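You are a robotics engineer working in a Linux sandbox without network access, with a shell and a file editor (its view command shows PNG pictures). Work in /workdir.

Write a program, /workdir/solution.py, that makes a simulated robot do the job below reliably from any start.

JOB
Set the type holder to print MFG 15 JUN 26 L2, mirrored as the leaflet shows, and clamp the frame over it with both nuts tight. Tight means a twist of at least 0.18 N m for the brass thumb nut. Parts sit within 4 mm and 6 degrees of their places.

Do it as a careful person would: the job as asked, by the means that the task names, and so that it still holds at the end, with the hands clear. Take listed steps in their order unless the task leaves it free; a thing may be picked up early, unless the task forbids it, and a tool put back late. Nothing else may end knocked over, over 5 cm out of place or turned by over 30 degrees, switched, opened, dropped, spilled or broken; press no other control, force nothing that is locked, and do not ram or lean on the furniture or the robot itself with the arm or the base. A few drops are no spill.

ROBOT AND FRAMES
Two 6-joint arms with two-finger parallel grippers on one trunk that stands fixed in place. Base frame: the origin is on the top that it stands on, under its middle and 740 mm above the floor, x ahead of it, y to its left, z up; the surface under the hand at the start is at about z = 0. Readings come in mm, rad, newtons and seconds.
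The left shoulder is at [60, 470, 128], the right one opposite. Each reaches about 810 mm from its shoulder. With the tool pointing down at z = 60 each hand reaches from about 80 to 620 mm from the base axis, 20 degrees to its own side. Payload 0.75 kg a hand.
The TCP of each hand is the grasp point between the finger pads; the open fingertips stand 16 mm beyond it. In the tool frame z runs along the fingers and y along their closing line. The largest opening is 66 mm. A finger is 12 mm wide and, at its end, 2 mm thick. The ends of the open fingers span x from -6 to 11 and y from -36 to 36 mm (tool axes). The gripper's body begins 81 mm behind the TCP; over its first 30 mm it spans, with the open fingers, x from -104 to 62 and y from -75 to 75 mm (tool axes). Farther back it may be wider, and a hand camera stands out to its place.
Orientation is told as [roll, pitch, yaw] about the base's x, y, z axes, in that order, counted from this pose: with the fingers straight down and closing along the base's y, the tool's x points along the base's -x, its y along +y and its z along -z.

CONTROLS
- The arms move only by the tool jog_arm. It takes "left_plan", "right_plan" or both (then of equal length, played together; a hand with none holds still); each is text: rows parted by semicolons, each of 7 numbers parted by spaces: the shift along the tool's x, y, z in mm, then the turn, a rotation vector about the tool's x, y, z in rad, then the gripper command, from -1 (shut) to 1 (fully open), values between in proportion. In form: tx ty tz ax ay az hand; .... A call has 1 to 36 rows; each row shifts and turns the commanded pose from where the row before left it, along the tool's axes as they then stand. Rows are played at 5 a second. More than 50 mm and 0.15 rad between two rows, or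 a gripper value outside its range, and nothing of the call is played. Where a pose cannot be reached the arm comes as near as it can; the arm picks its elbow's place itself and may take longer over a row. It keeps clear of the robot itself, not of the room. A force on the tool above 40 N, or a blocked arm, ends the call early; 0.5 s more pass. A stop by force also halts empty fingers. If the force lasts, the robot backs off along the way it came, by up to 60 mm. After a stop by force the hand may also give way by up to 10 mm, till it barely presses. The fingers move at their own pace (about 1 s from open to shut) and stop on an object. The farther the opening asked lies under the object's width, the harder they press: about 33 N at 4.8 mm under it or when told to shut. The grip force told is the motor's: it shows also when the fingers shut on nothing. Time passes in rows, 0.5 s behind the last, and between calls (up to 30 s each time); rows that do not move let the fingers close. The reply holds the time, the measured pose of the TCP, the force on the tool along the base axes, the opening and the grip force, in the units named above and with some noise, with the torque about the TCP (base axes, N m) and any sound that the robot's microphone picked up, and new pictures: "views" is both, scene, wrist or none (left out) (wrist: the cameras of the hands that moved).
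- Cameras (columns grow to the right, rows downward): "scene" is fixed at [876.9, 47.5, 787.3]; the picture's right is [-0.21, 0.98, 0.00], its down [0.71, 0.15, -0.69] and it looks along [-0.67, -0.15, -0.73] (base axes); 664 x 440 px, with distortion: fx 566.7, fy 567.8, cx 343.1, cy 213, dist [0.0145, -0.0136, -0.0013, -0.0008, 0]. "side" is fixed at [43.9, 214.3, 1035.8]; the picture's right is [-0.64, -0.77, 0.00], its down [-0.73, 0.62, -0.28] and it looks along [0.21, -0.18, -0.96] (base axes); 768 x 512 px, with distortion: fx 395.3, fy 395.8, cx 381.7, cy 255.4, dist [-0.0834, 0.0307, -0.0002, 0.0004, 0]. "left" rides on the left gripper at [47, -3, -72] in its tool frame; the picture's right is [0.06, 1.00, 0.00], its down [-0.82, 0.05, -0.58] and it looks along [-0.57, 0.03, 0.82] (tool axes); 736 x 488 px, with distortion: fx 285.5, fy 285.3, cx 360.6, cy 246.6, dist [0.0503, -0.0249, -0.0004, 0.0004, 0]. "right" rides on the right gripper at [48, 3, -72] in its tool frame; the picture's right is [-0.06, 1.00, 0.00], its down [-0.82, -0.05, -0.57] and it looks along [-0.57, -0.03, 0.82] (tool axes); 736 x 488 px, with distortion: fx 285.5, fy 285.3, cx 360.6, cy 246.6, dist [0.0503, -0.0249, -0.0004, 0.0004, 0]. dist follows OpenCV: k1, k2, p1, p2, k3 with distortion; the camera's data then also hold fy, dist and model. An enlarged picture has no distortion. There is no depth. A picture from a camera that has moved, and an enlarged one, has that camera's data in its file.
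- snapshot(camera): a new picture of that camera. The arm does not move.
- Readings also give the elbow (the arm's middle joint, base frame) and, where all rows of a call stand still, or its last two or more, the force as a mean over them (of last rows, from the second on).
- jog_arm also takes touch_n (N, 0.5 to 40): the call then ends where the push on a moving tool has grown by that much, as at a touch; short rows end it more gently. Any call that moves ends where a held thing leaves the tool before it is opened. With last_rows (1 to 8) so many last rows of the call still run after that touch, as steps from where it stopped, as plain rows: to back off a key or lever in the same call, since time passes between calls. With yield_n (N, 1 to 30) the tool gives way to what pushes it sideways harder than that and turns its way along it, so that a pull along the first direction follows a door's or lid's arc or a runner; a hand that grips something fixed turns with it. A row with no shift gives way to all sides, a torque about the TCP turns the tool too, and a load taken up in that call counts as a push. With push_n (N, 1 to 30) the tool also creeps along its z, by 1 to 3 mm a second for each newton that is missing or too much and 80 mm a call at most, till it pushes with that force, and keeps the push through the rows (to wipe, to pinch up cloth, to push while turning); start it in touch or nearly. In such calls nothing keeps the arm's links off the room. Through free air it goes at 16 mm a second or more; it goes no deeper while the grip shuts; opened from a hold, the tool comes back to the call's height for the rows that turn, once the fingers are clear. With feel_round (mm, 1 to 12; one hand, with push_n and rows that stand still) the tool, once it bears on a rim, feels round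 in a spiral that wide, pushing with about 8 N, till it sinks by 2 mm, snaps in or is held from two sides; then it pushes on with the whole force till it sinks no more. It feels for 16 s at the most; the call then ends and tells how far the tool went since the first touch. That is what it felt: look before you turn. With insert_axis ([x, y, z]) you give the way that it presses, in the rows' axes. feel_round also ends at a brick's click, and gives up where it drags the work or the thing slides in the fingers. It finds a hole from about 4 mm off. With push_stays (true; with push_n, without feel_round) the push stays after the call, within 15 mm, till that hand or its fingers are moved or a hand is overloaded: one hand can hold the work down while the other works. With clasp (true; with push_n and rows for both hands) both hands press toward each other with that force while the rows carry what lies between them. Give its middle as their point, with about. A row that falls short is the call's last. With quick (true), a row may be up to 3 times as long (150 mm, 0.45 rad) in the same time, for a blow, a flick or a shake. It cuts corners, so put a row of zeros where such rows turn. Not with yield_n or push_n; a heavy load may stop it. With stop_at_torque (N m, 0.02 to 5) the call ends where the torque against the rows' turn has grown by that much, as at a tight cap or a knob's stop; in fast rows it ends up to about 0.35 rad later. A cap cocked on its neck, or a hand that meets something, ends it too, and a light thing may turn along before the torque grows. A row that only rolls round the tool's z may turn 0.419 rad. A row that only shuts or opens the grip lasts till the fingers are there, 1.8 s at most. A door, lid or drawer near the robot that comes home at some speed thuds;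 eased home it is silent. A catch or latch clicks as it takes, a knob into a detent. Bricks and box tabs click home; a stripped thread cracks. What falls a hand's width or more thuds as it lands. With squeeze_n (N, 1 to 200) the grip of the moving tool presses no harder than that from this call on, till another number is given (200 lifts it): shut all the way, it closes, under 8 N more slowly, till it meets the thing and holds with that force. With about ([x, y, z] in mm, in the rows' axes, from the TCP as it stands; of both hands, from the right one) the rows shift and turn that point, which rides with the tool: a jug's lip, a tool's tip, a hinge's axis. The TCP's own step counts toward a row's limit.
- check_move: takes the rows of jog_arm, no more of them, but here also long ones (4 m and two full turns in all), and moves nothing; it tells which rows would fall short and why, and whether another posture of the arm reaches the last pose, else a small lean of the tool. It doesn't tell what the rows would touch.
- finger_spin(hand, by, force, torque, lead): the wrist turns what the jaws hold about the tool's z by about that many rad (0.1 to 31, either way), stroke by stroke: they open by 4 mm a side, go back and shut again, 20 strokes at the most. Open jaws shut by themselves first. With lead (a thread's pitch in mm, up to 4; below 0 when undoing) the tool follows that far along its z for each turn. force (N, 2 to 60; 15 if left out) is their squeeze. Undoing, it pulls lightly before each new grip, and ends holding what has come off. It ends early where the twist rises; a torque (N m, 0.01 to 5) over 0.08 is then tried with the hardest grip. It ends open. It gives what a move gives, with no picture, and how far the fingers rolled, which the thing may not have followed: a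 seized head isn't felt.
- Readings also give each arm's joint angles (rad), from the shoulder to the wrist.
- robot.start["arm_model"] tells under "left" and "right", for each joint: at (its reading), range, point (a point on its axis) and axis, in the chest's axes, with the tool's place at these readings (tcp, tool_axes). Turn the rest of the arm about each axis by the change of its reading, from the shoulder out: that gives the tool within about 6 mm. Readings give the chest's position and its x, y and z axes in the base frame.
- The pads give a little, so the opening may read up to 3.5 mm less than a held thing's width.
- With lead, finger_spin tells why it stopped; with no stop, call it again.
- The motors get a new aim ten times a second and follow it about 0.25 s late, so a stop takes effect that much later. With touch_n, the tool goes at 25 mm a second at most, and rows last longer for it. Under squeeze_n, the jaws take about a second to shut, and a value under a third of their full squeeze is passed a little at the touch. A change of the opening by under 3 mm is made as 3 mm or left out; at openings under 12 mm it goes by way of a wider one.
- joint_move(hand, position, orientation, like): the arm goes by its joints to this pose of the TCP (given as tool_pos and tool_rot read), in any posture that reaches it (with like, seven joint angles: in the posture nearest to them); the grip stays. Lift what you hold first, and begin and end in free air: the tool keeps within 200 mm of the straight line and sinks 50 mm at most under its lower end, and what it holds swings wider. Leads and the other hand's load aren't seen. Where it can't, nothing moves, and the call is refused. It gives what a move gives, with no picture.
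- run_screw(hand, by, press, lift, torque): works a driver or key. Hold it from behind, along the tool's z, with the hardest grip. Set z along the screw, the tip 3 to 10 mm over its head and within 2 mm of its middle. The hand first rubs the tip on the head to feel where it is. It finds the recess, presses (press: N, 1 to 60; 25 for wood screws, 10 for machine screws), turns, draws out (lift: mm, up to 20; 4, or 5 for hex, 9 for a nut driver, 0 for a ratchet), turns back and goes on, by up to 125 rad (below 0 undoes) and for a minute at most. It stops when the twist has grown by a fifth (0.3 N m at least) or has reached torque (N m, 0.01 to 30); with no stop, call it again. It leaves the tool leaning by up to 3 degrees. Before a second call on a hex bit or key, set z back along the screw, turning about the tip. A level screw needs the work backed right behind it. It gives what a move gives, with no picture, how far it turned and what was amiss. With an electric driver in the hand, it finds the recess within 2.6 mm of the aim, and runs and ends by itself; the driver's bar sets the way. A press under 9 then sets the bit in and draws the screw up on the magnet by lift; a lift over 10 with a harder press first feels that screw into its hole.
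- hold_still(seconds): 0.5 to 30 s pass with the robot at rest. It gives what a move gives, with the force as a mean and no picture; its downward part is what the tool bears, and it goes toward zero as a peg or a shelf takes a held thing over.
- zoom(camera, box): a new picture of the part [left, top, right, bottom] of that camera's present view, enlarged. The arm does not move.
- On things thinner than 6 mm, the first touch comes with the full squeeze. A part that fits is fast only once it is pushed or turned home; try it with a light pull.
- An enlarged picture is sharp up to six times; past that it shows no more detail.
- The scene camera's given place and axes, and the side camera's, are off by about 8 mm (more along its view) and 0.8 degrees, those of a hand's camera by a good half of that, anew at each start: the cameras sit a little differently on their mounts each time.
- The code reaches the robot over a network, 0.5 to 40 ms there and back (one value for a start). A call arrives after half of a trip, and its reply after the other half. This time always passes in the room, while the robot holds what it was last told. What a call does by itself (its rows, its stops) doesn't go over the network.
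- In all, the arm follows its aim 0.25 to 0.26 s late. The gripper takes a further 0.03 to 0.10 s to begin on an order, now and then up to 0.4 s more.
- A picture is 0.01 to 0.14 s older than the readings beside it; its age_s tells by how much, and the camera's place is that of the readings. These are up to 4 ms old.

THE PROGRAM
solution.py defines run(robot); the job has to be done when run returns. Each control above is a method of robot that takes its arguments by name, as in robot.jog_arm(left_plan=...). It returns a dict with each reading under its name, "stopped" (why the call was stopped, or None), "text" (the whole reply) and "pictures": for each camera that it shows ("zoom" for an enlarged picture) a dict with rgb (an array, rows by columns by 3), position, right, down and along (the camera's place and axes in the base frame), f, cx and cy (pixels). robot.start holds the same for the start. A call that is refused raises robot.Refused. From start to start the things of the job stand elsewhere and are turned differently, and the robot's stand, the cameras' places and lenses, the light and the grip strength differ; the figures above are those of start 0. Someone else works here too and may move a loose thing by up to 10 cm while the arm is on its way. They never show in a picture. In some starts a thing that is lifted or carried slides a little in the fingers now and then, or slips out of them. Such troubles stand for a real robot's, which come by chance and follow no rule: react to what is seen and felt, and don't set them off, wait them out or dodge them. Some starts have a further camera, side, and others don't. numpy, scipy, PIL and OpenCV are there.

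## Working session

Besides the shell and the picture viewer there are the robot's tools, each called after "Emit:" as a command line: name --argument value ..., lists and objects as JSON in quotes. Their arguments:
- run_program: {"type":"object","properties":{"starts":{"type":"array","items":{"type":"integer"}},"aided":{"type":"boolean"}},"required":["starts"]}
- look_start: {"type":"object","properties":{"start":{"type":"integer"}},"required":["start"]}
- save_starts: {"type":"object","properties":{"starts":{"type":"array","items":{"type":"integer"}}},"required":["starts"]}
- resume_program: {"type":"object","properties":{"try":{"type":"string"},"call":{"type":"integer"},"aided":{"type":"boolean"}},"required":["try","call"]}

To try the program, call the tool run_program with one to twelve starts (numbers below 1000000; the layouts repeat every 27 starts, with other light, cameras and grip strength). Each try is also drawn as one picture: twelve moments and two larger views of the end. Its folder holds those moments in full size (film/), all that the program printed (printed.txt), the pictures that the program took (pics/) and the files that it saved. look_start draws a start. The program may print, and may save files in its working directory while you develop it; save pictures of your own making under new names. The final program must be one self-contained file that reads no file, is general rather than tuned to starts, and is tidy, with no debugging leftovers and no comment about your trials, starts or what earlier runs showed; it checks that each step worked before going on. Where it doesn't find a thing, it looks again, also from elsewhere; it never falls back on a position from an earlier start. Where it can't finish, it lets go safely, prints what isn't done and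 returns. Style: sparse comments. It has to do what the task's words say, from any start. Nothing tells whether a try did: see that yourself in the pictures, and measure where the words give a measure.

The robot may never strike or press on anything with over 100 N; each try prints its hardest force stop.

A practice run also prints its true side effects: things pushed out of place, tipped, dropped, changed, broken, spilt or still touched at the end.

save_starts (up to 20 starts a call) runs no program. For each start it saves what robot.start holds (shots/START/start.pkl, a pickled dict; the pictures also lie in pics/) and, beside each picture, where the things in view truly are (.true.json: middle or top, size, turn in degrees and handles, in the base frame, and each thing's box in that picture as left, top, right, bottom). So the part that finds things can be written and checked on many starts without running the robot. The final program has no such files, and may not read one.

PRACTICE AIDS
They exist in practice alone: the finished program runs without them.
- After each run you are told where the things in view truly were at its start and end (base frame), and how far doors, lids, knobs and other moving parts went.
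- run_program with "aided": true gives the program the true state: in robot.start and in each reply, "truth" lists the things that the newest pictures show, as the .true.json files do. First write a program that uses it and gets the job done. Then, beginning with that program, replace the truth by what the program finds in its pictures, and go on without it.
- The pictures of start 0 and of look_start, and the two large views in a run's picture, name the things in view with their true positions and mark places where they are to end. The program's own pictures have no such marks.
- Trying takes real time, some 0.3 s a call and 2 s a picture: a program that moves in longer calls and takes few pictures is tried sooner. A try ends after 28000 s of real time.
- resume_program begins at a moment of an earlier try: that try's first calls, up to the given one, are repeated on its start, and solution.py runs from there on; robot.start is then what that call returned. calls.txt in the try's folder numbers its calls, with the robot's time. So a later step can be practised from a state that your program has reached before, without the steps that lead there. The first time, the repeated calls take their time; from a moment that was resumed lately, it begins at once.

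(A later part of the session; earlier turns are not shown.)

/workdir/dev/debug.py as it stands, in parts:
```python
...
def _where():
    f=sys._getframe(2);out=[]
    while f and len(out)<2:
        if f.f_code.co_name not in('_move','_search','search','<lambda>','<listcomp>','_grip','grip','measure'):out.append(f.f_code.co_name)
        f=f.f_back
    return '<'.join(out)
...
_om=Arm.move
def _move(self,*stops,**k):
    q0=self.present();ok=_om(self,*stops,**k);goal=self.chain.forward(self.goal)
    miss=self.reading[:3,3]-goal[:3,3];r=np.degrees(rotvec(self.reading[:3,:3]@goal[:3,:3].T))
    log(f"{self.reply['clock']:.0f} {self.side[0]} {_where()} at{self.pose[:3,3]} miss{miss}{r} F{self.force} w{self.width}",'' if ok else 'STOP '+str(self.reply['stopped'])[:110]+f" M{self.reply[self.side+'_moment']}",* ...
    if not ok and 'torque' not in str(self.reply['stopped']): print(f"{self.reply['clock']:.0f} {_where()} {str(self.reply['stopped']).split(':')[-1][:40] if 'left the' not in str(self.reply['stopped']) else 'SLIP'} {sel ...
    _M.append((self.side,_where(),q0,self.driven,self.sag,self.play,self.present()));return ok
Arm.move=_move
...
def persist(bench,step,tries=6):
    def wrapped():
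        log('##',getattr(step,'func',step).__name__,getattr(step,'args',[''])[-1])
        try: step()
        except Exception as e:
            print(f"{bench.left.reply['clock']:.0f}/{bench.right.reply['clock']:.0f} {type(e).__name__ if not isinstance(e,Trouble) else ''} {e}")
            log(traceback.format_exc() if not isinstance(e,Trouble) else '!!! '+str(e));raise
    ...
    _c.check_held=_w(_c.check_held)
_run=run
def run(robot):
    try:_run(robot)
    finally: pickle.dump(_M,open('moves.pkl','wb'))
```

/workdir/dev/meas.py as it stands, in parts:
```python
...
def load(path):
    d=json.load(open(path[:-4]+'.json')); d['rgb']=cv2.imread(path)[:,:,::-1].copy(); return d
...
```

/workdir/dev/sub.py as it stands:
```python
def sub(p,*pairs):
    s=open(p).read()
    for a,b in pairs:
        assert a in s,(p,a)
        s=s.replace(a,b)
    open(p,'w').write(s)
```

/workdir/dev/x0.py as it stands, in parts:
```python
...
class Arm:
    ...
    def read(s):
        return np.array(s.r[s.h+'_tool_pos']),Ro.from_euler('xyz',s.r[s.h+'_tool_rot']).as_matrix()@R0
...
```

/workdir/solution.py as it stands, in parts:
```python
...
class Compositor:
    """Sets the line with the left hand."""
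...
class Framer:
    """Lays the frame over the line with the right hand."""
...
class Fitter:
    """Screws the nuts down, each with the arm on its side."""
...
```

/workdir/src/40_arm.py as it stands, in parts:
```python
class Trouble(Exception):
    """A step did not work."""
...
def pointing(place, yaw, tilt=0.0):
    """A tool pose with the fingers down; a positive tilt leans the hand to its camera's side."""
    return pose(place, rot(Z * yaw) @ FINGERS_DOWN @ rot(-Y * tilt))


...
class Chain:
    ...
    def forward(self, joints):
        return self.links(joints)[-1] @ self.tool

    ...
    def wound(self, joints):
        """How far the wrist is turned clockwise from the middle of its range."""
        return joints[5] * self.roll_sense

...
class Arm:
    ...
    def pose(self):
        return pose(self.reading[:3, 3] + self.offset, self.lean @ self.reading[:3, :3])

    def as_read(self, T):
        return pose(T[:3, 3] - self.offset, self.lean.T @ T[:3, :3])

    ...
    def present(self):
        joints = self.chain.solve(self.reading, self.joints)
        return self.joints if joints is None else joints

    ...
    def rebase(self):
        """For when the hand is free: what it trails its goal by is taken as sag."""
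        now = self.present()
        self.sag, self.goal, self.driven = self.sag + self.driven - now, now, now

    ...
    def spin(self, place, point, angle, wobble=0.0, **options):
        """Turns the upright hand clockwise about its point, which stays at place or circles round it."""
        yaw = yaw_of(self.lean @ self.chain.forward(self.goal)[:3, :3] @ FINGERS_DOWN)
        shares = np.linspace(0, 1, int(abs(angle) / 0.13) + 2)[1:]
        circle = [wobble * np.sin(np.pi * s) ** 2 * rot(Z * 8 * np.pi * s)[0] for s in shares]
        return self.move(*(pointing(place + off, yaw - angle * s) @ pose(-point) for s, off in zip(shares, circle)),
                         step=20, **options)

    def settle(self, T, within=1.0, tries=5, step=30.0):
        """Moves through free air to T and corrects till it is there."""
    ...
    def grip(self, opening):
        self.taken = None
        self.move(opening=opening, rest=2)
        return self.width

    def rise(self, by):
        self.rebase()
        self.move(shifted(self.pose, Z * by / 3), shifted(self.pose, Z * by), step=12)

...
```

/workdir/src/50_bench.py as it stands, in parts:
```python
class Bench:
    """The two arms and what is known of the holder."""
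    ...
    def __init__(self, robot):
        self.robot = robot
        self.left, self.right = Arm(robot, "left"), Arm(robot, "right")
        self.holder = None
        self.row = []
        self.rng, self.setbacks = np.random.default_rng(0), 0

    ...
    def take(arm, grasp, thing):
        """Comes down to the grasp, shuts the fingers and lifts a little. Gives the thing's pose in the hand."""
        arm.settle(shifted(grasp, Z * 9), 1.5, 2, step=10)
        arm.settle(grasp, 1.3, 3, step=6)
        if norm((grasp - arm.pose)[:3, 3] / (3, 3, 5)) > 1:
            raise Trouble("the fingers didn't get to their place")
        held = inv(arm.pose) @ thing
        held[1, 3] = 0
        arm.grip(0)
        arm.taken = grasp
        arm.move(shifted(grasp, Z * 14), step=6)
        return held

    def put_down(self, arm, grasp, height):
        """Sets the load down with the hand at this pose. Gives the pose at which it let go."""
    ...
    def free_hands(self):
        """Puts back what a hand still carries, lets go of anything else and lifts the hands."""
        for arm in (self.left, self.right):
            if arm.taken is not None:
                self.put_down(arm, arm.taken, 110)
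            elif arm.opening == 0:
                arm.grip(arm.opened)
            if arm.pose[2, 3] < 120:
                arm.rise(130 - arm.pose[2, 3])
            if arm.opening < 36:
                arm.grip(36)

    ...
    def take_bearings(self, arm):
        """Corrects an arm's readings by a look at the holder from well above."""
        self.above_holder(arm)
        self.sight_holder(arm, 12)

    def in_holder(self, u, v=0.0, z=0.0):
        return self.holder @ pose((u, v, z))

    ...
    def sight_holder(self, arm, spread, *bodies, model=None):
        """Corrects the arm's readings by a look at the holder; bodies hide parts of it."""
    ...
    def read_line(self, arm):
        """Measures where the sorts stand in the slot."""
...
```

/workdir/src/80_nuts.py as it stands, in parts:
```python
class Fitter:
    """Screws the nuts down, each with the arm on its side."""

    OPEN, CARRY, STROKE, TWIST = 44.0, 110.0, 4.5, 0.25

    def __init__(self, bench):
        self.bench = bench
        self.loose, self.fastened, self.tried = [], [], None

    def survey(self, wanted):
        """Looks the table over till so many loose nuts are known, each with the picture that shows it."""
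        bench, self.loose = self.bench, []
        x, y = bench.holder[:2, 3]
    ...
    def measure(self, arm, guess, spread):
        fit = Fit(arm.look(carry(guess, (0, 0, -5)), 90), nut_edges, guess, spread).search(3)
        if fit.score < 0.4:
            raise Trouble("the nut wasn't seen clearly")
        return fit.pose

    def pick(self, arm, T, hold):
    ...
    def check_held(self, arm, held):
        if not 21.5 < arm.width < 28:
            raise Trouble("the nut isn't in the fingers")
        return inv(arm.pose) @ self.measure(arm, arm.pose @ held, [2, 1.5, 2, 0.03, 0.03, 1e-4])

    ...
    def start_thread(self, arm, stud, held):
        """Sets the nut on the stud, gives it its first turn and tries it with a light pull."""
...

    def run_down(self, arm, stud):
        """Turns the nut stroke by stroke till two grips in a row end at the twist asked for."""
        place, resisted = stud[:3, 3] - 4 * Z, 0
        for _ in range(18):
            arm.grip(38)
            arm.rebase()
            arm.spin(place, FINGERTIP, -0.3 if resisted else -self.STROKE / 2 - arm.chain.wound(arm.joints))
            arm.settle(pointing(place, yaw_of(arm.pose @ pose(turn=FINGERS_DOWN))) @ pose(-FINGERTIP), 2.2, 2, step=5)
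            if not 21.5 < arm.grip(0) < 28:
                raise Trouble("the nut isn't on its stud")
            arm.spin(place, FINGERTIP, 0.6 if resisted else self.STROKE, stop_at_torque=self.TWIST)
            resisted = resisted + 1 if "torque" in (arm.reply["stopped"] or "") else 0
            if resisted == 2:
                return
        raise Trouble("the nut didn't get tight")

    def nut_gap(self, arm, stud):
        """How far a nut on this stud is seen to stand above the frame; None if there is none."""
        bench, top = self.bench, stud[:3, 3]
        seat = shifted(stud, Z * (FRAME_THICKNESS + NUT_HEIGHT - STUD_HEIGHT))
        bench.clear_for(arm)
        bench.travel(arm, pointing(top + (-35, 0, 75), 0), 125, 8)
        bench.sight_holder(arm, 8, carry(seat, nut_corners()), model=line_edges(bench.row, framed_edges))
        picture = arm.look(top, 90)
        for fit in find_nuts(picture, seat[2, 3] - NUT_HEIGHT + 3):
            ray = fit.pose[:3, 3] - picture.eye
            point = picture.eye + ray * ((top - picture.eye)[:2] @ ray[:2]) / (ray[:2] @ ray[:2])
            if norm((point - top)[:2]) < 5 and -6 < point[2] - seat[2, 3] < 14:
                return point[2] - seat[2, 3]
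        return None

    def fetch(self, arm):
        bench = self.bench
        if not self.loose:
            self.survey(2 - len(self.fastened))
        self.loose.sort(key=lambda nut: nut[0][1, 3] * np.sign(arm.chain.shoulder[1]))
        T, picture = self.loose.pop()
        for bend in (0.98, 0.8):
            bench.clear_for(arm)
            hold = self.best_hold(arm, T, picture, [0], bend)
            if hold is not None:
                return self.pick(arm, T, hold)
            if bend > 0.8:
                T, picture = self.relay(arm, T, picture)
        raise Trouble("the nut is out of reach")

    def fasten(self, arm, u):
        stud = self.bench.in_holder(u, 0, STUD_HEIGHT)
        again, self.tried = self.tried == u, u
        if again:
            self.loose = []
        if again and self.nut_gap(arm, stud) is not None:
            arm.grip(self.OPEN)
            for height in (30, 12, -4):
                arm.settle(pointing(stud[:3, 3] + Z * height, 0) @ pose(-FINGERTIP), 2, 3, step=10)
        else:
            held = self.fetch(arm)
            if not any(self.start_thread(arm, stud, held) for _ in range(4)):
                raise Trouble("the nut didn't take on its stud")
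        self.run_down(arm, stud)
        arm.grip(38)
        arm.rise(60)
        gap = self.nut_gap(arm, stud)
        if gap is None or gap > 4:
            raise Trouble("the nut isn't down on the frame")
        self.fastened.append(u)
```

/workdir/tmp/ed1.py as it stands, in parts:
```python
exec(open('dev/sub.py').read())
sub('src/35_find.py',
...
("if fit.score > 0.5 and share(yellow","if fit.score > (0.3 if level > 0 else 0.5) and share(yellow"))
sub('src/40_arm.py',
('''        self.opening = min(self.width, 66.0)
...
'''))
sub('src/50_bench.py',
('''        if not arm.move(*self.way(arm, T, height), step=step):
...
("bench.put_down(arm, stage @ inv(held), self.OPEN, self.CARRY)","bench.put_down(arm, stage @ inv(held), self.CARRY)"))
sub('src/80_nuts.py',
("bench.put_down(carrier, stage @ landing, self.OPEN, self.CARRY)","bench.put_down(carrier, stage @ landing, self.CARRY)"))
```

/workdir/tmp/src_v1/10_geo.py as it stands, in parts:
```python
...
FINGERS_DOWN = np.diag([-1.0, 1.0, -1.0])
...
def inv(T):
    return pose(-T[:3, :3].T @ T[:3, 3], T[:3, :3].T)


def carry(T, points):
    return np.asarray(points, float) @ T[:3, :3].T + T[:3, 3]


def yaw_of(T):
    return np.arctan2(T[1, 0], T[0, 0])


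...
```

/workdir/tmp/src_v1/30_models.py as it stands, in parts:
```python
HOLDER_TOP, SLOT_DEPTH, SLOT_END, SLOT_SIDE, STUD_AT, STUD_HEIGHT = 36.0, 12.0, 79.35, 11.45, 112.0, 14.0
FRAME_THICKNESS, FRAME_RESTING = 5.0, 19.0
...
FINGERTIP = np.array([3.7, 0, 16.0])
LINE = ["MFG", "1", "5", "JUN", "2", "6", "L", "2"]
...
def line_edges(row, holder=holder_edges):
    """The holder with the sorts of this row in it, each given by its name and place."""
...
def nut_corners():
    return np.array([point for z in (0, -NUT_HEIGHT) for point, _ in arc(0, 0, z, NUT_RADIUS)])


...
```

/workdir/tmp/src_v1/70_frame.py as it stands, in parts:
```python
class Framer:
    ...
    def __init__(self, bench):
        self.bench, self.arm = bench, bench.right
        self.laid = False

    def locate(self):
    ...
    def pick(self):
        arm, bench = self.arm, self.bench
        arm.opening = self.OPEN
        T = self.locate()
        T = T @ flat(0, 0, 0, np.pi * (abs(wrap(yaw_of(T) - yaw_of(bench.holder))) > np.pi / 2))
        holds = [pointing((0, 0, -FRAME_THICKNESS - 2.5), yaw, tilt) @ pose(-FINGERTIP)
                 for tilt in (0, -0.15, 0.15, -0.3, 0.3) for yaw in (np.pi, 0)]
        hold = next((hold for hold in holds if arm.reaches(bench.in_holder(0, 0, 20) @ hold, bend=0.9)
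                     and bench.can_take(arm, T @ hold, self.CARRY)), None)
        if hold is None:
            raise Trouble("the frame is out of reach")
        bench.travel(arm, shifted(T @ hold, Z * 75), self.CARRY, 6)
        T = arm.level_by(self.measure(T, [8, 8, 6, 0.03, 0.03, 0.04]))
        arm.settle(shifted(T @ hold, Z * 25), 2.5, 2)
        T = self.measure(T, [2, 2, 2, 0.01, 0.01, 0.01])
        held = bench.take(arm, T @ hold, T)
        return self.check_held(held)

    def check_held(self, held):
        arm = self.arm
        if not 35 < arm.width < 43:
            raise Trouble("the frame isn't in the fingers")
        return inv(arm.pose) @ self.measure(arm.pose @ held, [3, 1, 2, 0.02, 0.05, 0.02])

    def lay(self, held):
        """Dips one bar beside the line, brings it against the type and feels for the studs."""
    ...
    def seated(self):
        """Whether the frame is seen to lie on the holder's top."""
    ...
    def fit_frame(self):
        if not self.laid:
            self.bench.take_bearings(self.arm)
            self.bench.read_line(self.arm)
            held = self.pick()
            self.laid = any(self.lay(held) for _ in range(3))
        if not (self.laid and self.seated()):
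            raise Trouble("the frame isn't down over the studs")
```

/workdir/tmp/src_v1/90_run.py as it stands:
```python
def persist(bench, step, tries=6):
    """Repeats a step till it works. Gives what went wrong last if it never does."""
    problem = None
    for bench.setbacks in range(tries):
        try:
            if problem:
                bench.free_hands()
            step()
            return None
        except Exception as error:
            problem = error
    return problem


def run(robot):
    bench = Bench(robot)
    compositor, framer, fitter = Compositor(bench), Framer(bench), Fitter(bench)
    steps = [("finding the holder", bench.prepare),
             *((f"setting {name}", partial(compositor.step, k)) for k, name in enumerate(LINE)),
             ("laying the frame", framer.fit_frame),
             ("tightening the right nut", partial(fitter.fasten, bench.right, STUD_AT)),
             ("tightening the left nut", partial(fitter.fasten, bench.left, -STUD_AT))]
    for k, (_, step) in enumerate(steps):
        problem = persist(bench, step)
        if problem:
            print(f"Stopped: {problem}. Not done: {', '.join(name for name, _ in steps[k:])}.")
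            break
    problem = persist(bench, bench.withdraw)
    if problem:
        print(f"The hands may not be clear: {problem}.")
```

```bash
cd /workdir && grep -h -o "STOP.*" runs/02[67]*/log.txt | sed 's/row [0-9]*//; s/ M\[.*//' | cut -c1-110 | sed 's/[0-9.]\+/N/g' | sort | uniq -c; cat > tmp/ed2.py <<'E'
exec(open('dev/sub.py').read())
s=open('src/80_nuts.py').read()
a=s.index('    def run_down');b=s.index('    def nut_gap')
s=s[:a]+'''    def stroke(self, arm, stud, angle, twist):
        """Takes a fresh grip on the nut and turns it by angle or up to that twist. Gives why it stopped."""
        place = stud[:3, 3] - 4 * Z
        arm.grip(38)
        arm.rebase()
        arm.spin(place, FINGERTIP, min(max(-angle, -self.STROKE / 2 - arm.chain.wound(arm.joints)), 0)
                 if angle < 1 else -angle / 2 - arm.chain.wound(arm.joints))
        arm.settle(pointing(place, yaw_of(arm.pose @ pose(turn=FINGERS_DOWN))) @ pose(-FINGERTIP), 2.2, 2, step=5)
        if not 21.5 < arm.grip(0) < 28:
            raise Trouble("the nut isn't on its stud")
        return arm.spin(place, FINGERTIP, angle, stop_at_torque=twist)

    def run_down(self, arm, stud):
        """Turns the nut till it seats, then in short strokes till it holds against the twist."""
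        seatings = 0
        for _ in range(18):
            if self.stroke(arm, stud, self.STROKE, self.SEATING):
                for twist in self.TWISTS:
                    if "torque" in self.stroke(arm, stud, 0.45, twist) and 21.5 < arm.width < 28:
                        return
                seatings += 1
                if seatings == 3:
                    break
        raise Trouble("the nut didn't get tight")

'''+s[b:]
open('src/80_nuts.py','w').write(s)
sub('src/80_nuts.py',
('''    OPEN, CARRY, STROKE, TWIST = 44.0, 110.0, 4.5, 0.25
''','''    OPEN, CARRY, STROKE = 44.0, 110.0, 4.5
    # A weak grip slips round the nut before the higher twist is reached.
    SEATING, TWISTS = 0.13, (0.27, 0.27, 0.27, 0.2, 0.2)
'''),
('''        arm.spin(place, FINGERTIP, min(max(-angle, -self.STROKE / 2 - arm.chain.wound(arm.joints)), 0)
                 if angle < 1 else -angle / 2 - arm.chain.wound(arm.joints))
''','''        wound = arm.chain.wound(arm.joints)
        arm.spin(place, FINGERTIP, np.clip(wound - 0.3, -self.STROKE / 2, self.STROKE / 2 - angle) - wound)
'''),
("self.loose, self.fastened, self.tried = [], [], None","self.loose, self.threaded, self.tried = [], set(), set()"),
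("self.survey(2 - len(self.fastened))","self.survey(2 - len(self.threaded))"),
("bench.sight_holder(arm, 8, carry(seat, nut_corners()), model=line_edges(bench.row, framed_edges))",
 "bench.sight_holder(arm, 8, carry(seat, nut_corners()), model=line_edges(bench.row, framed_edges))\n        bench.sight_holder(arm, 1, carry(seat, nut_corners()), model=line_edges(bench.row, holder_base))"))
s=open('src/80_nuts.py').read()
a=s.index('    def fasten')
s=s[:a]+'''    def fasten(self, arm, u):
        stud = self.bench.in_holder(u, 0, STUD_HEIGHT)
        if u in self.tried:
            self.loose = []
            if self.nut_gap(arm, stud) is not None:
                self.threaded.add(u)
        self.tried.add(u)
        if u in self.threaded:
            arm.grip(self.OPEN)
            for height in (30, 12, -4):
                arm.settle(pointing(stud[:3, 3] + Z * height, 0) @ pose(-FINGERTIP), 2, 3, step=10)
        else:
            held = self.fetch(arm)
            if not any(self.start_thread(arm, stud, held) for _ in range(4)):
                raise Trouble("the nut didn't take on its stud")
        self.threaded.discard(u)
        self.run_down(arm, stud)
        self.threaded.add(u)
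        arm.grip(38)
        arm.rise(60)
        gap = self.nut_gap(arm, stud)
        if gap is None or gap > 5:
            raise Trouble("the nut isn't down on the frame")
'''
open('src/80_nuts.py','w').write(s)
E
python3 tmp/ed2.py; grep -n "gap\|nut_gap" runs/027_start{14,22,9}/log.txt | cut -c1-170 | head -50
```

```text
      1 STOP stopped in  (left hand): the held thing left the tool; the commanded pose is now the measured one
     16 STOP stopped in  (left hand): the torque grew by the amount asked; the commanded pose is now the measured one
     72 STOP stopped in  (right hand): the held thing left the tool; the commanded pose is now the measured one
     17 STOP stopped in  (right hand): the torque grew by the amount asked; the commanded pose is now the measured on
     18 STOP stopped in  (right hand): the torque grew by the amount asked; the commanded pose is now the measured one
runs/027_start14/log.txt:410:597 r travel<nut_gap at[ 255.5 -110.7  126.7] miss[ 0.3 -0.4  1.7][ 0.1 -0.6 -0.2] F[ 4.9  7.5 -1.4] w38.1 
runs/027_start14/log.txt:411:   fit110 sight_holder<nut_gap s0.79 n324 d[ 1.2 -4.  -2.3][ 3.3  2.2 -0.5] e[0.4 0.4 0.6] 
runs/027_start14/log.txt:412:   fit111 find_nuts<nut_gap s0.54 n57 d[-0.1 -1.1 -2.2][-0.  0.  0.] e[0.3 0.1 0.5] H:[111.3   2.   16.8] [-0.  -0.  90.1]
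runs/027_start14/log.txt:413:gap 4.427012238792116
runs/027_start14/log.txt:418:599 r travel<nut_gap at[ 255.6 -110.8  125.3] miss[ 0.5 -0.5  0.3][0.2 0.4 0.6] F[4.1 9.1 0.3] w38.1 
runs/027_start14/log.txt:419:   fit112 sight_holder<nut_gap s0.77 n313 d[-0.8 -1.4  0.7][ 0.6 -0.3  0. ] e[0.5 0.4 0.7] 
runs/027_start14/log.txt:420:   fit113 find_nuts<nut_gap s0.46 n48 d[ 0.7 -1.1 -3.2][-0.  0. -0.] e[0.3 0.1 0.5] H:[111.1   2.4  15.8] [-0.   0.  90.1]
runs/027_start14/log.txt:421:gap None
runs/027_start14/log.txt:520:760 r travel<nut_gap at[ 256.9 -113.2  126.7] miss[ 1.8 -2.9  1.7][0. 0. 0.] F[ 5.7  9.6 -0.1] w44.0 
runs/027_start14/log.txt:521:   fit140 sight_holder<nut_gap s0.78 n308 d[ 2.2 -3.8 -1.7][ 3.2  2.  -0.6] e[0.5 0.5 0.8] 
runs/027_start14/log.txt:522:   fit141 find_nuts<nut_gap s0.61 n63 d[ 0.2 -1.1 -3.2][-0.  0.  0.] e[0.2 0.1 0.5] H:[111.3   2.3  15.8] [-0.1 -0.  90.1]
runs/027_start14/log.txt:523:gap 4.137709684077521
runs/027_start14/log.txt:577:860 r travel<nut_gap at[ 255.8 -109.   126. ] miss[0.6 1.4 1. ][ 0.4 -0.   0.3] F[4.6 8.5 1. ] w38.1 
runs/027_start14/log.txt:578:   fit142 sight_holder<nut_gap s0.75 n301 d[-0.8  4.2  1.3][-2.   0.4  0.4] e[0.3 0.4 0.5] 
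runs/027_start14/log.txt:579:   fit143 find_nuts<nut_gap s0.48 n47 d[ 0.7 -1.4 -3. ][-0.  0. -0.] e[0.3 0.1 0.5] H:[111.9   1.   16. ] [-0.  -0.  90.1]
runs/027_start14/log.txt:580:gap None
runs/027_start14/log.txt:584:861 r travel<nut_gap at[ 255.3 -110.4  124.1] miss[ 0.2 -0.1 -0.9][-0.2  0.1 -0.3] F[-3.7 -8.8 -1.7] w38.1 
runs/027_start14/log.txt:585:   fit144 sight_holder<nut_gap s0.78 n324 d[ 0.7 -4.3 -2.1][ 2.1 -0.2 -0.3] e[0.4 0.4 0.6] 
runs/027_start14/log.txt:586:   fit145 find_nuts<nut_gap s0.54 n56 d[ 0.3 -1.5 -3.4][-0. -0. -0.] e[0.2 0.1 0.5] H:[111.7   2.5  15.6] [-0.  -0.  90.1]
runs/027_start14/log.txt:587:gap 4.222745330662036
runs/027_start14/log.txt:608:901 r travel<nut_gap at[ 255.1 -109.5  125.2] miss[-0.   0.8  0.2][ 0.  -0.2  0.1] F[4.6 8.6 1.2] w38.1 
runs/027_start14/log.txt:609:   fit146 sight_holder<nut_gap s0.77 n304 d[-0.8  4.6  1.4][-2.1  0.2  0.3] e[0.3 0.4 0.5] 
runs/027_start14/log.txt:610:   fit147 find_nuts<nut_gap s0.53 n52 d[ 0.9 -1.4 -3.3][-0.1  0.   0. ] e[0.3 0.1 0.5] H:[111.8   1.1  15.7] [-0.1 -0.  90.1]
runs/027_start14/log.txt:611:gap 1.4516796941453833
runs/027_start14/log.txt:713:1178 l travel<nut_gap at[256.6 113.  126.9] miss[ 1.  -0.7  1.9][-0.5 -0.1 -0.2] F[ 4.6 -8.7  0. ] w38.1 
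runs/027_start14/log.txt:714:   fit161 sight_holder<nut_gap s0.90 n396 d[0.1 2.1 0.4][0.  0.  0.2] e[0.3 0.4 0.5] 
runs/027_start14/log.txt:715:   fit162 find_nuts<nut_gap s0.55 n56 d[-0.1 -1.1 -2.2][-0.  0. -0.] e[0.3 0.1 0.4] H:[-112.2    0.2   16.8] [-0.   0.  90.1]
runs/027_start14/log.txt:716:gap 1.061687135822723
runs/027_start22/log.txt:396:588 r travel<nut_gap at[ 256.5 -109.7  126.9] miss[1.1 0.6 1.9][ 0.1 -0.3  0.2] F[ 5.5  9.  -0.4] w38.2 
runs/027_start22/log.txt:397:   fit111 sight_holder<nut_gap s0.64 n279 d[ 0.1 -1.1 -0.5][-0.1  0.4 -0.1] e[0.3 0.6 0.5] 
runs/027_start22/log.txt:398:   fit112 find_nuts<nut_gap s0.49 n49 d[ 0.9 -1.5 -3.7][-0.  0. -0.] e[0.3 0.1 0.5] H:[111.5   1.4  15.3] [-0.   0.  90.5]
runs/027_start22/log.txt:399:   fit113 find_nuts<nut_gap s0.26 n18 d[3.  2.3 3.3][ 0. -0.  0.] e[1.7 0.3 2.6] H:[85.7 28.5 22.3] [ 0.   0.  90.5]
runs/027_start22/log.txt:400:gap None
runs/027_start22/log.txt:405:590 r travel<nut_gap at[ 254.6 -109.3  124.7] miss[-0.7  1.  -0.3][ 0.1  0.1 -0.2] F[5.5 8.8 0.6] w38.2 
runs/027_start22/log.txt:406:   fit114 sight_holder<nut_gap s0.65 n267 d[ 0.4 -1.3 -1.3][ 0.7  0.3 -0.1] e[0.4 0.5 0.6] 
runs/027_start22/log.txt:407:   fit115 find_nuts<nut_gap s0.52 n51 d[ 0.6 -1.4 -2.9][0. 0. 0.] e[0.3 0.1 0.5] H:[111.4   1.9  16.1] [ 0.   0.  90.5]
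runs/027_start22/log.txt:408:   fit116 find_nuts<nut_gap s0.27 n20 d[3.2 2.3 4.4][-0. -0. -0.] e[1.6 0.2 2.5] H:[85.7 28.3 23.4] [-0.  -0.  90.5]
runs/027_start22/log.txt:409:gap 3.3425440802764967
runs/027_start22/log.txt:435:635 r travel<nut_gap at[ 257.6 -110.3  124.8] miss[ 2.2  0.  -0.2][ 0.3 -0.5  0.4] F[5.8 8.8 0.4] w38.0 
runs/027_start22/log.txt:436:   fit117 sight_holder<nut_gap s0.63 n275 d[-0.4  1.4  1.4][-0.7 -0.3  0.2] e[0.3 0.6 0.5] 
runs/027_start22/log.txt:437:   fit118 find_nuts<nut_gap s0.52 n51 d[ 1.1 -1.4 -3.6][ 0.   0.1 -0. ] e[0.4 0.1 0.6] H:[111.6   1.2  15.4] [-0.   0.1 90.5]
runs/027_start22/log.txt:438:   fit119 find_nuts<nut_gap s0.23 n17 d[3.2 1.4 4. ][ 0. -0. -0.] e[1.9 0.3 2.7] H:[87.2 27.7 23. ] [ 0.  -0.  90.5]
runs/027_start22/log.txt:439:gap 1.4096076772955541
runs/027_start22/log.txt:539:914 l travel<nut_gap at[257.4 111.9 126.4] miss[-0.1 -1.8  1.4][-0.4 -0.2 -0.3] F[ 4.5 -7.3  0.1] w38.2 
runs/027_start22/log.txt:540:   fit135 sight_holder<nut_gap s0.90 n334 d[0.2 1.9 0.8][ 0.2 -0.   0.4] e[0.4 0.4 0.5] 
runs/027_start22/log.txt:541:   fit136 find_nuts<nut_gap s0.56 n58 d[-0.2 -1.3 -1.8][-0.1  0.1  0. ] e[0.3 0.1 0.4] H:[-112.     0.6   17.2] [-0.1 -0.  90.5]
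runs/027_start22/log.txt:542:gap 2.1918459709524143
runs/027_start9/log.txt:412:623 r travel<nut_gap at[ 248.1 -111.1  127.1] miss[0.3 1.4 2.1][ 0.3 -0.1  0.1] F[7.3 9.5 0.9] w38.2 
runs/027_start9/log.txt:413:   fit115 sight_holder<nut_gap s0.80 n336 d[ 0.2 -1.4 -0.5][0.4 0.9 0.4] e[0.3 0.4 0.5] 
runs/027_start9/log.txt:414:   fit116 find_nuts<nut_gap s0.66 n69 d[ 0.9 -1.1 -3.5][-0.  0. -0.] e[0.2 0.1 0.4] H:[111.8   1.1  15.5] [-0.  -0.  89.8]
```

```bash
cd /workdir && cat > tmp/ed3.py <<'E'
exec(open('dev/sub.py').read())
s=open('src/80_nuts.py').read()
a=s.index('    def fasten')
s=s[:a]+'''    def fasten(self, arm, u):
        stud = self.bench.in_holder(u, 0, STUD_HEIGHT)
        again = arm in self.tried
        self.tried.add(arm)
        if again:
            self.loose = []
        if again and (self.nut_gap(arm, stud) is not None or arm in self.threaded):
            arm.grip(self.OPEN)
            for height in (30, 12, -4):
                arm.settle(pointing(stud[:3, 3] + Z * height, 0) @ pose(-FINGERTIP), 2, 3, step=10)
        else:
            held = self.fetch(arm)
            if not any(self.start_thread(arm, stud, held) for _ in range(4)):
                raise Trouble("the nut didn't take on its stud")
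        self.threaded.add(arm)
        self.run_down(arm, stud)
        arm.grip(38)
        arm.rise(60)
        gap = self.nut_gap(arm, stud)
        if gap is None or gap > 5:
            raise Trouble("the nut isn't down on the frame")
'''
open('src/80_nuts.py','w').write(s)
sub('src/80_nuts.py',('''            raise Trouble("the nut isn't on its stud")''','''            self.threaded.discard(arm)
            raise Trouble("the nut isn't on its stud")'''))
sub('src/70_frame.py',
("        self.laid = False\n","        self.rest = None\n"),
('''        held = bench.take(arm, T @ hold, T)
        return self.check_held(held)
''','''        self.rest = T if self.rest is None else self.rest
        return self.check_held(bench.take(arm, T @ hold, T))
'''),
('''        return inv(arm.pose) @ self.measure(arm.pose @ held, [3, 1, 2, 0.02, 0.05, 0.02])
''','''        held = inv(arm.pose) @ self.measure(arm.pose @ held, [3, 1, 3, 0.02, 0.05, 0.02])
        if carry(inv(held), FINGERTIP)[2] > 0.3 - FRAME_THICKNESS:
            raise Trouble("the frame has slid to the fingertips")
        return held
'''),
('''        if not self.laid:
            self.bench.take_bearings(self.arm)
            self.bench.read_line(self.arm)
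            held = self.pick()
            self.laid = any(self.lay(held) for _ in range(3))
        if not (self.laid and self.seated()):
''','''        if self.rest is None:
            self.bench.take_bearings(self.arm)
            self.bench.read_line(self.arm)
        elif self.seated():
            return
        held = self.pick()
        if not (any(self.lay(held) for _ in range(3)) and self.seated()):
'''))
sub('src/90_run.py',
('''    steps = [("finding the holder", bench.prepare),
             *((f"setting {name}", partial(compositor.step, k)) for k, name in enumerate(LINE)),
             ("laying the frame", framer.fit_frame),
             ("tightening the right nut", partial(fitter.fasten, bench.right, STUD_AT)),
             ("tightening the left nut", partial(fitter.fasten, bench.left, -STUD_AT))]
    for k, (_, step) in enumerate(steps):
        problem = persist(bench, step)
        if problem:
            print(f"Stopped: {problem}. Not done: {', '.join(name for name, _ in steps[k:])}.")
            break
''','''    steps = [("finding the holder", bench.prepare),
             *((f"setting {name}", partial(compositor.step, k)) for k, name in enumerate(LINE)),
             ("laying the frame", framer.fit_frame)]
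    nuts = [(f"tightening the {arm.side} nut", partial(fitter.fasten, arm, u))
            for arm, u in ((bench.right, STUD_AT), (bench.left, -STUD_AT))]
    for k, (name, step) in enumerate(steps + nuts):
        problem = persist(bench, step)
        if problem and k < len(steps):
            print(f"Stopped: {problem}. Not done: {', '.join(name for name, _ in steps[k:] + nuts)}.")
            break
        if problem:
            print(f"Not done: {name}: {problem}.")
'''),
('''            if problem:
                bench.free_hands()
''','''            bench.free_hands()
'''))
sub('dev/debug.py',
("q0=self.present();ok=_om(self,*stops,**k);goal=self.chain.forward(self.goal)",
"""q0=self.present();err=None
    try: stop=_om(self,*stops,**k)
    except OutOfReach: raise
    except Trouble as e: stop,err=str(e),e
    ok=not stop;goal=self.chain.forward(self.goal)"""),
("""F{self.force} w{self.width}",""","""F{self.force} w{self.width} g{self.reply[self.side+'_finger_force']:.0f}","""),
("if not ok and 'torque' not in str(self.reply['stopped']): print","if not ok and not k.get('stop_at_torque'): print"),
("    _M.append((self.side,_where(),q0,self.driven,self.sag,self.play,self.present()));return ok","    if err: raise err\n    return stop"),
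("""            print(f"{bench.left.reply['clock']:.0f}/{bench.right.reply['clock']:.0f} {type(e).__name__ if not isinstance(e,Trouble) else ''} {e}")""",
"""            print(f"{max(bench.left.reply['clock'],bench.right.reply['clock']):.0f} {type(e).__name__ if not isinstance(e,Trouble) else ''} {str(e)[:60] if 'left the tool' not in str(e) else ''}")"""),
("""_run=run
def run(robot):
    try:_run(robot)
    finally: pickle.dump(_M,open('moves.pkl','wb'))
""",""))
E
python3 tmp/ed3.py; grep -h "held" runs/02[67]*/log.txt | grep -v STOP | awk '{print}' | python3 -c "
import sys,re
v=[re.findall(r'-?\d+\.\d*',l) for l in sys.stdin]
print(len(v))"; for d in runs/02[67]*; do awk '/## fit_frame/{f=1} /## fasten/{f=0} f&&/^   held/{printf "%s ", $0}' $d/log.txt | tr -s ' '; echo; done
```

```text
411



 held [4.8 0.6 8.2] [-0.1 -0.4 -0. ] held [4.1 0.6 8.2] [-0.2 -0.1 -0.2] held [3.7 0.7 7.9] [0.3 0.1 0.1] 
 held [1.8 0. 7.8] [-0.1 -0.6 -0.4] held [1.7 0.3 7.7] [-0.3 0. -0. ] held [1.8 0.4 7.9] [0.2 0. 0.1] 
 held [2.5 0.5 7.7] [ 0. -0.2 0.1] held [ 2.2 0.2 12. ] [-0.1 -0.3 -0.1] held [ 2.5 0.4 11.6] [0.4 0.1 0.1] 
 held [4.6 0.4 7.4] [ 0.9 -0.8 0.2] held [4.2 0.2 7.5] [-0.2 -0. -0.1] held [4.3 0.4 7.1] [0.1 0.3 0.1] 

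 held [ 4.3 -0.3 9.4] [ 0.5 -0.3 0. ] held [ 4.4 -0.4 9.7] [-0.2 -0.1 -0. ] held [ 4.1 -0.5 9.3] [0.1 0.1 0.1] 
 held [ 3.6 -0.1 7.4] [ 0.7 -0.5 -0.1] held [ 3.7 -0.1 7.8] [-0.3 0.1 -0. ] held [4. 0.4 7.2] [ 1. -0. 0.1] 
 held [ 5.1 -0.2 9.1] [0.3 0.2 0.2] held [ 5.1 -0.3 9.4] [ 0.1 -0.1 -0.1] held [ 5.2 -0.1 9.2] [ 0.2 0.2 -0. ] 
```

```bash
cd /workdir && cat > src/90_run.py <<'E'


def persist(bench, step, tries=6):
    """Repeats a step till it works. Tells whether it did."""
    for bench.setbacks in range(tries):
        try:
            if bench.problem:
                bench.free_hands()
            step()
            bench.problem = None
            return True
        except Exception as error:
            bench.problem = error
    return False


def run(robot):
    bench = Bench(robot)
    compositor, framer, fitter = Compositor(bench), Framer(bench), Fitter(bench)
    steps = [("finding the holder", bench.prepare),
             *((f"setting {name}", partial(compositor.step, k)) for k, name in enumerate(LINE)),
             ("laying the frame", framer.fit_frame)]
    nuts = [(f"tightening the {arm.side} nut", partial(fitter.fasten, arm, u))
            for arm, u in ((bench.right, STUD_AT), (bench.left, -STUD_AT))]
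    for k, (_, step) in enumerate(steps):
        if not persist(bench, step):
            print(f"Stopped: {bench.problem}. Not done: {', '.join(name for name, _ in steps[k:] + nuts)}.")
            break
    else:
        for name, step in nuts:
            if not persist(bench, step):
                print(f"Not done: {name}: {bench.problem}.")
    if not persist(bench, bench.withdraw):
        print(f"The hands may not be clear: {bench.problem}.")
E
cat > tmp/ed4.py <<'E'
exec(open('dev/sub.py').read())
sub('src/50_bench.py',("self.rng, self.setbacks = np.random.default_rng(0), 0","self.rng, self.setbacks, self.problem = np.random.default_rng(0), 0, None"),
("arm.taken = grasp\n","arm.taken = arm.as_read(grasp)\n"),
("self.put_down(arm, arm.taken, 110)","self.put_down(arm, arm.as_true(arm.taken), 110)"))
sub('src/40_arm.py',('''        return pose(self.reading[:3, 3] + self.offset, self.lean @ self.reading[:3, :3])
''','''        return self.as_true(self.reading)

    def as_true(self, T):
        return pose(T[:3, 3] + self.offset, self.lean @ T[:3, :3])
'''))
E
python3 tmp/ed4.py; python3 dev/build.py dev/debug.py; python3 -c "
import json
for t in json.load(open('shots/19/pics/000_scene.true.json'))['things']: print({k:v for k,v in t.items() if k not in('box',)})" | tail -12; python3 -m pyflakes solution.py | head
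```

```text
{'name': 'figure two type', 'centre': [215.0, 349.0, 19.0], 'size': [14.0, 22.0, 30.0], 'yaw': -116.0, 'tilt': 0, 'foot_top_z': [4.0, 34.0]}
{'name': 'figure six type', 'centre': [239.0, 144.0, 19.0], 'size': [14.0, 22.0, 30.0], 'yaw': -116.0, 'tilt': 0, 'foot_top_z': [4.0, 34.0]}
{'name': 'letter l type', 'centre': [240.0, 273.0, 19.0], 'size': [14.0, 22.0, 30.0], 'yaw': -116.0, 'tilt': 0, 'foot_top_z': [4.0, 34.0]}
{'name': 'figure two type', 'centre': [265.0, 196.0, 19.0], 'size': [14.0, 22.0, 30.0], 'yaw': -116.0, 'tilt': 0, 'foot_top_z': [4.0, 34.0]}
{'name': 'clamp frame', 'centre': [327.0, -362.0, 17.0], 'size': [252.0, 40.0, 5.0], 'yaw': -83.0, 'tilt': 0, 'foot_top_z': [14.0, 19.0]}
{'name': 'brass thumb nut', 'centre': [109.0, 0.0, 6.0], 'size': [26.0, 26.0, 11.0], 'yaw': -96.0, 'tilt': 0, 'foot_top_z': [0.0, 11.0]}
{'name': 'brass thumb nut', 'centre': [192.0, -230.0, 6.0], 'size': [26.0, 26.0, 11.0], 'yaw': 132.0, 'tilt': 0, 'foot_top_z': [0.0, 11.0]}
{'name': 'leaflet', 'centre': [496.0, 33.0, 133.0], 'size': [420.0, 193.0, 265.0], 'yaw': -88.0, 'tilt': 0, 'foot_top_z': [0.0, 265.0]}
{'name': 'figure three type', 'centre': [315.0, 300.0, 19.0], 'size': [14.0, 22.0, 30.0], 'yaw': -116.0, 'tilt': 0, 'foot_top_z': [4.0, 34.0]}
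{'name': 'july type', 'centre': [214.0, 220.0, 19.0], 'size': [36.0, 22.0, 30.0], 'yaw': -116.0, 'tilt': 0, 'foot_top_z': [4.0, 34.0]}
{'name': 'type case', 'centre': [227.0, 247.0, 6.0], 'size': [260.0, 190.0, 12.0], 'yaw': -116.0, 'tilt': 0, 'foot_top_z': [0.0, 12.0]}
{'name': 'figure seven type', 'centre': [189.0, 297.0, 19.0], 'size': [14.0, 22.0, 30.0], 'yaw': -116.0, 'tilt': 0, 'foot_top_z': [4.0, 34.0]}
python3.13: No module named pyflakes
```

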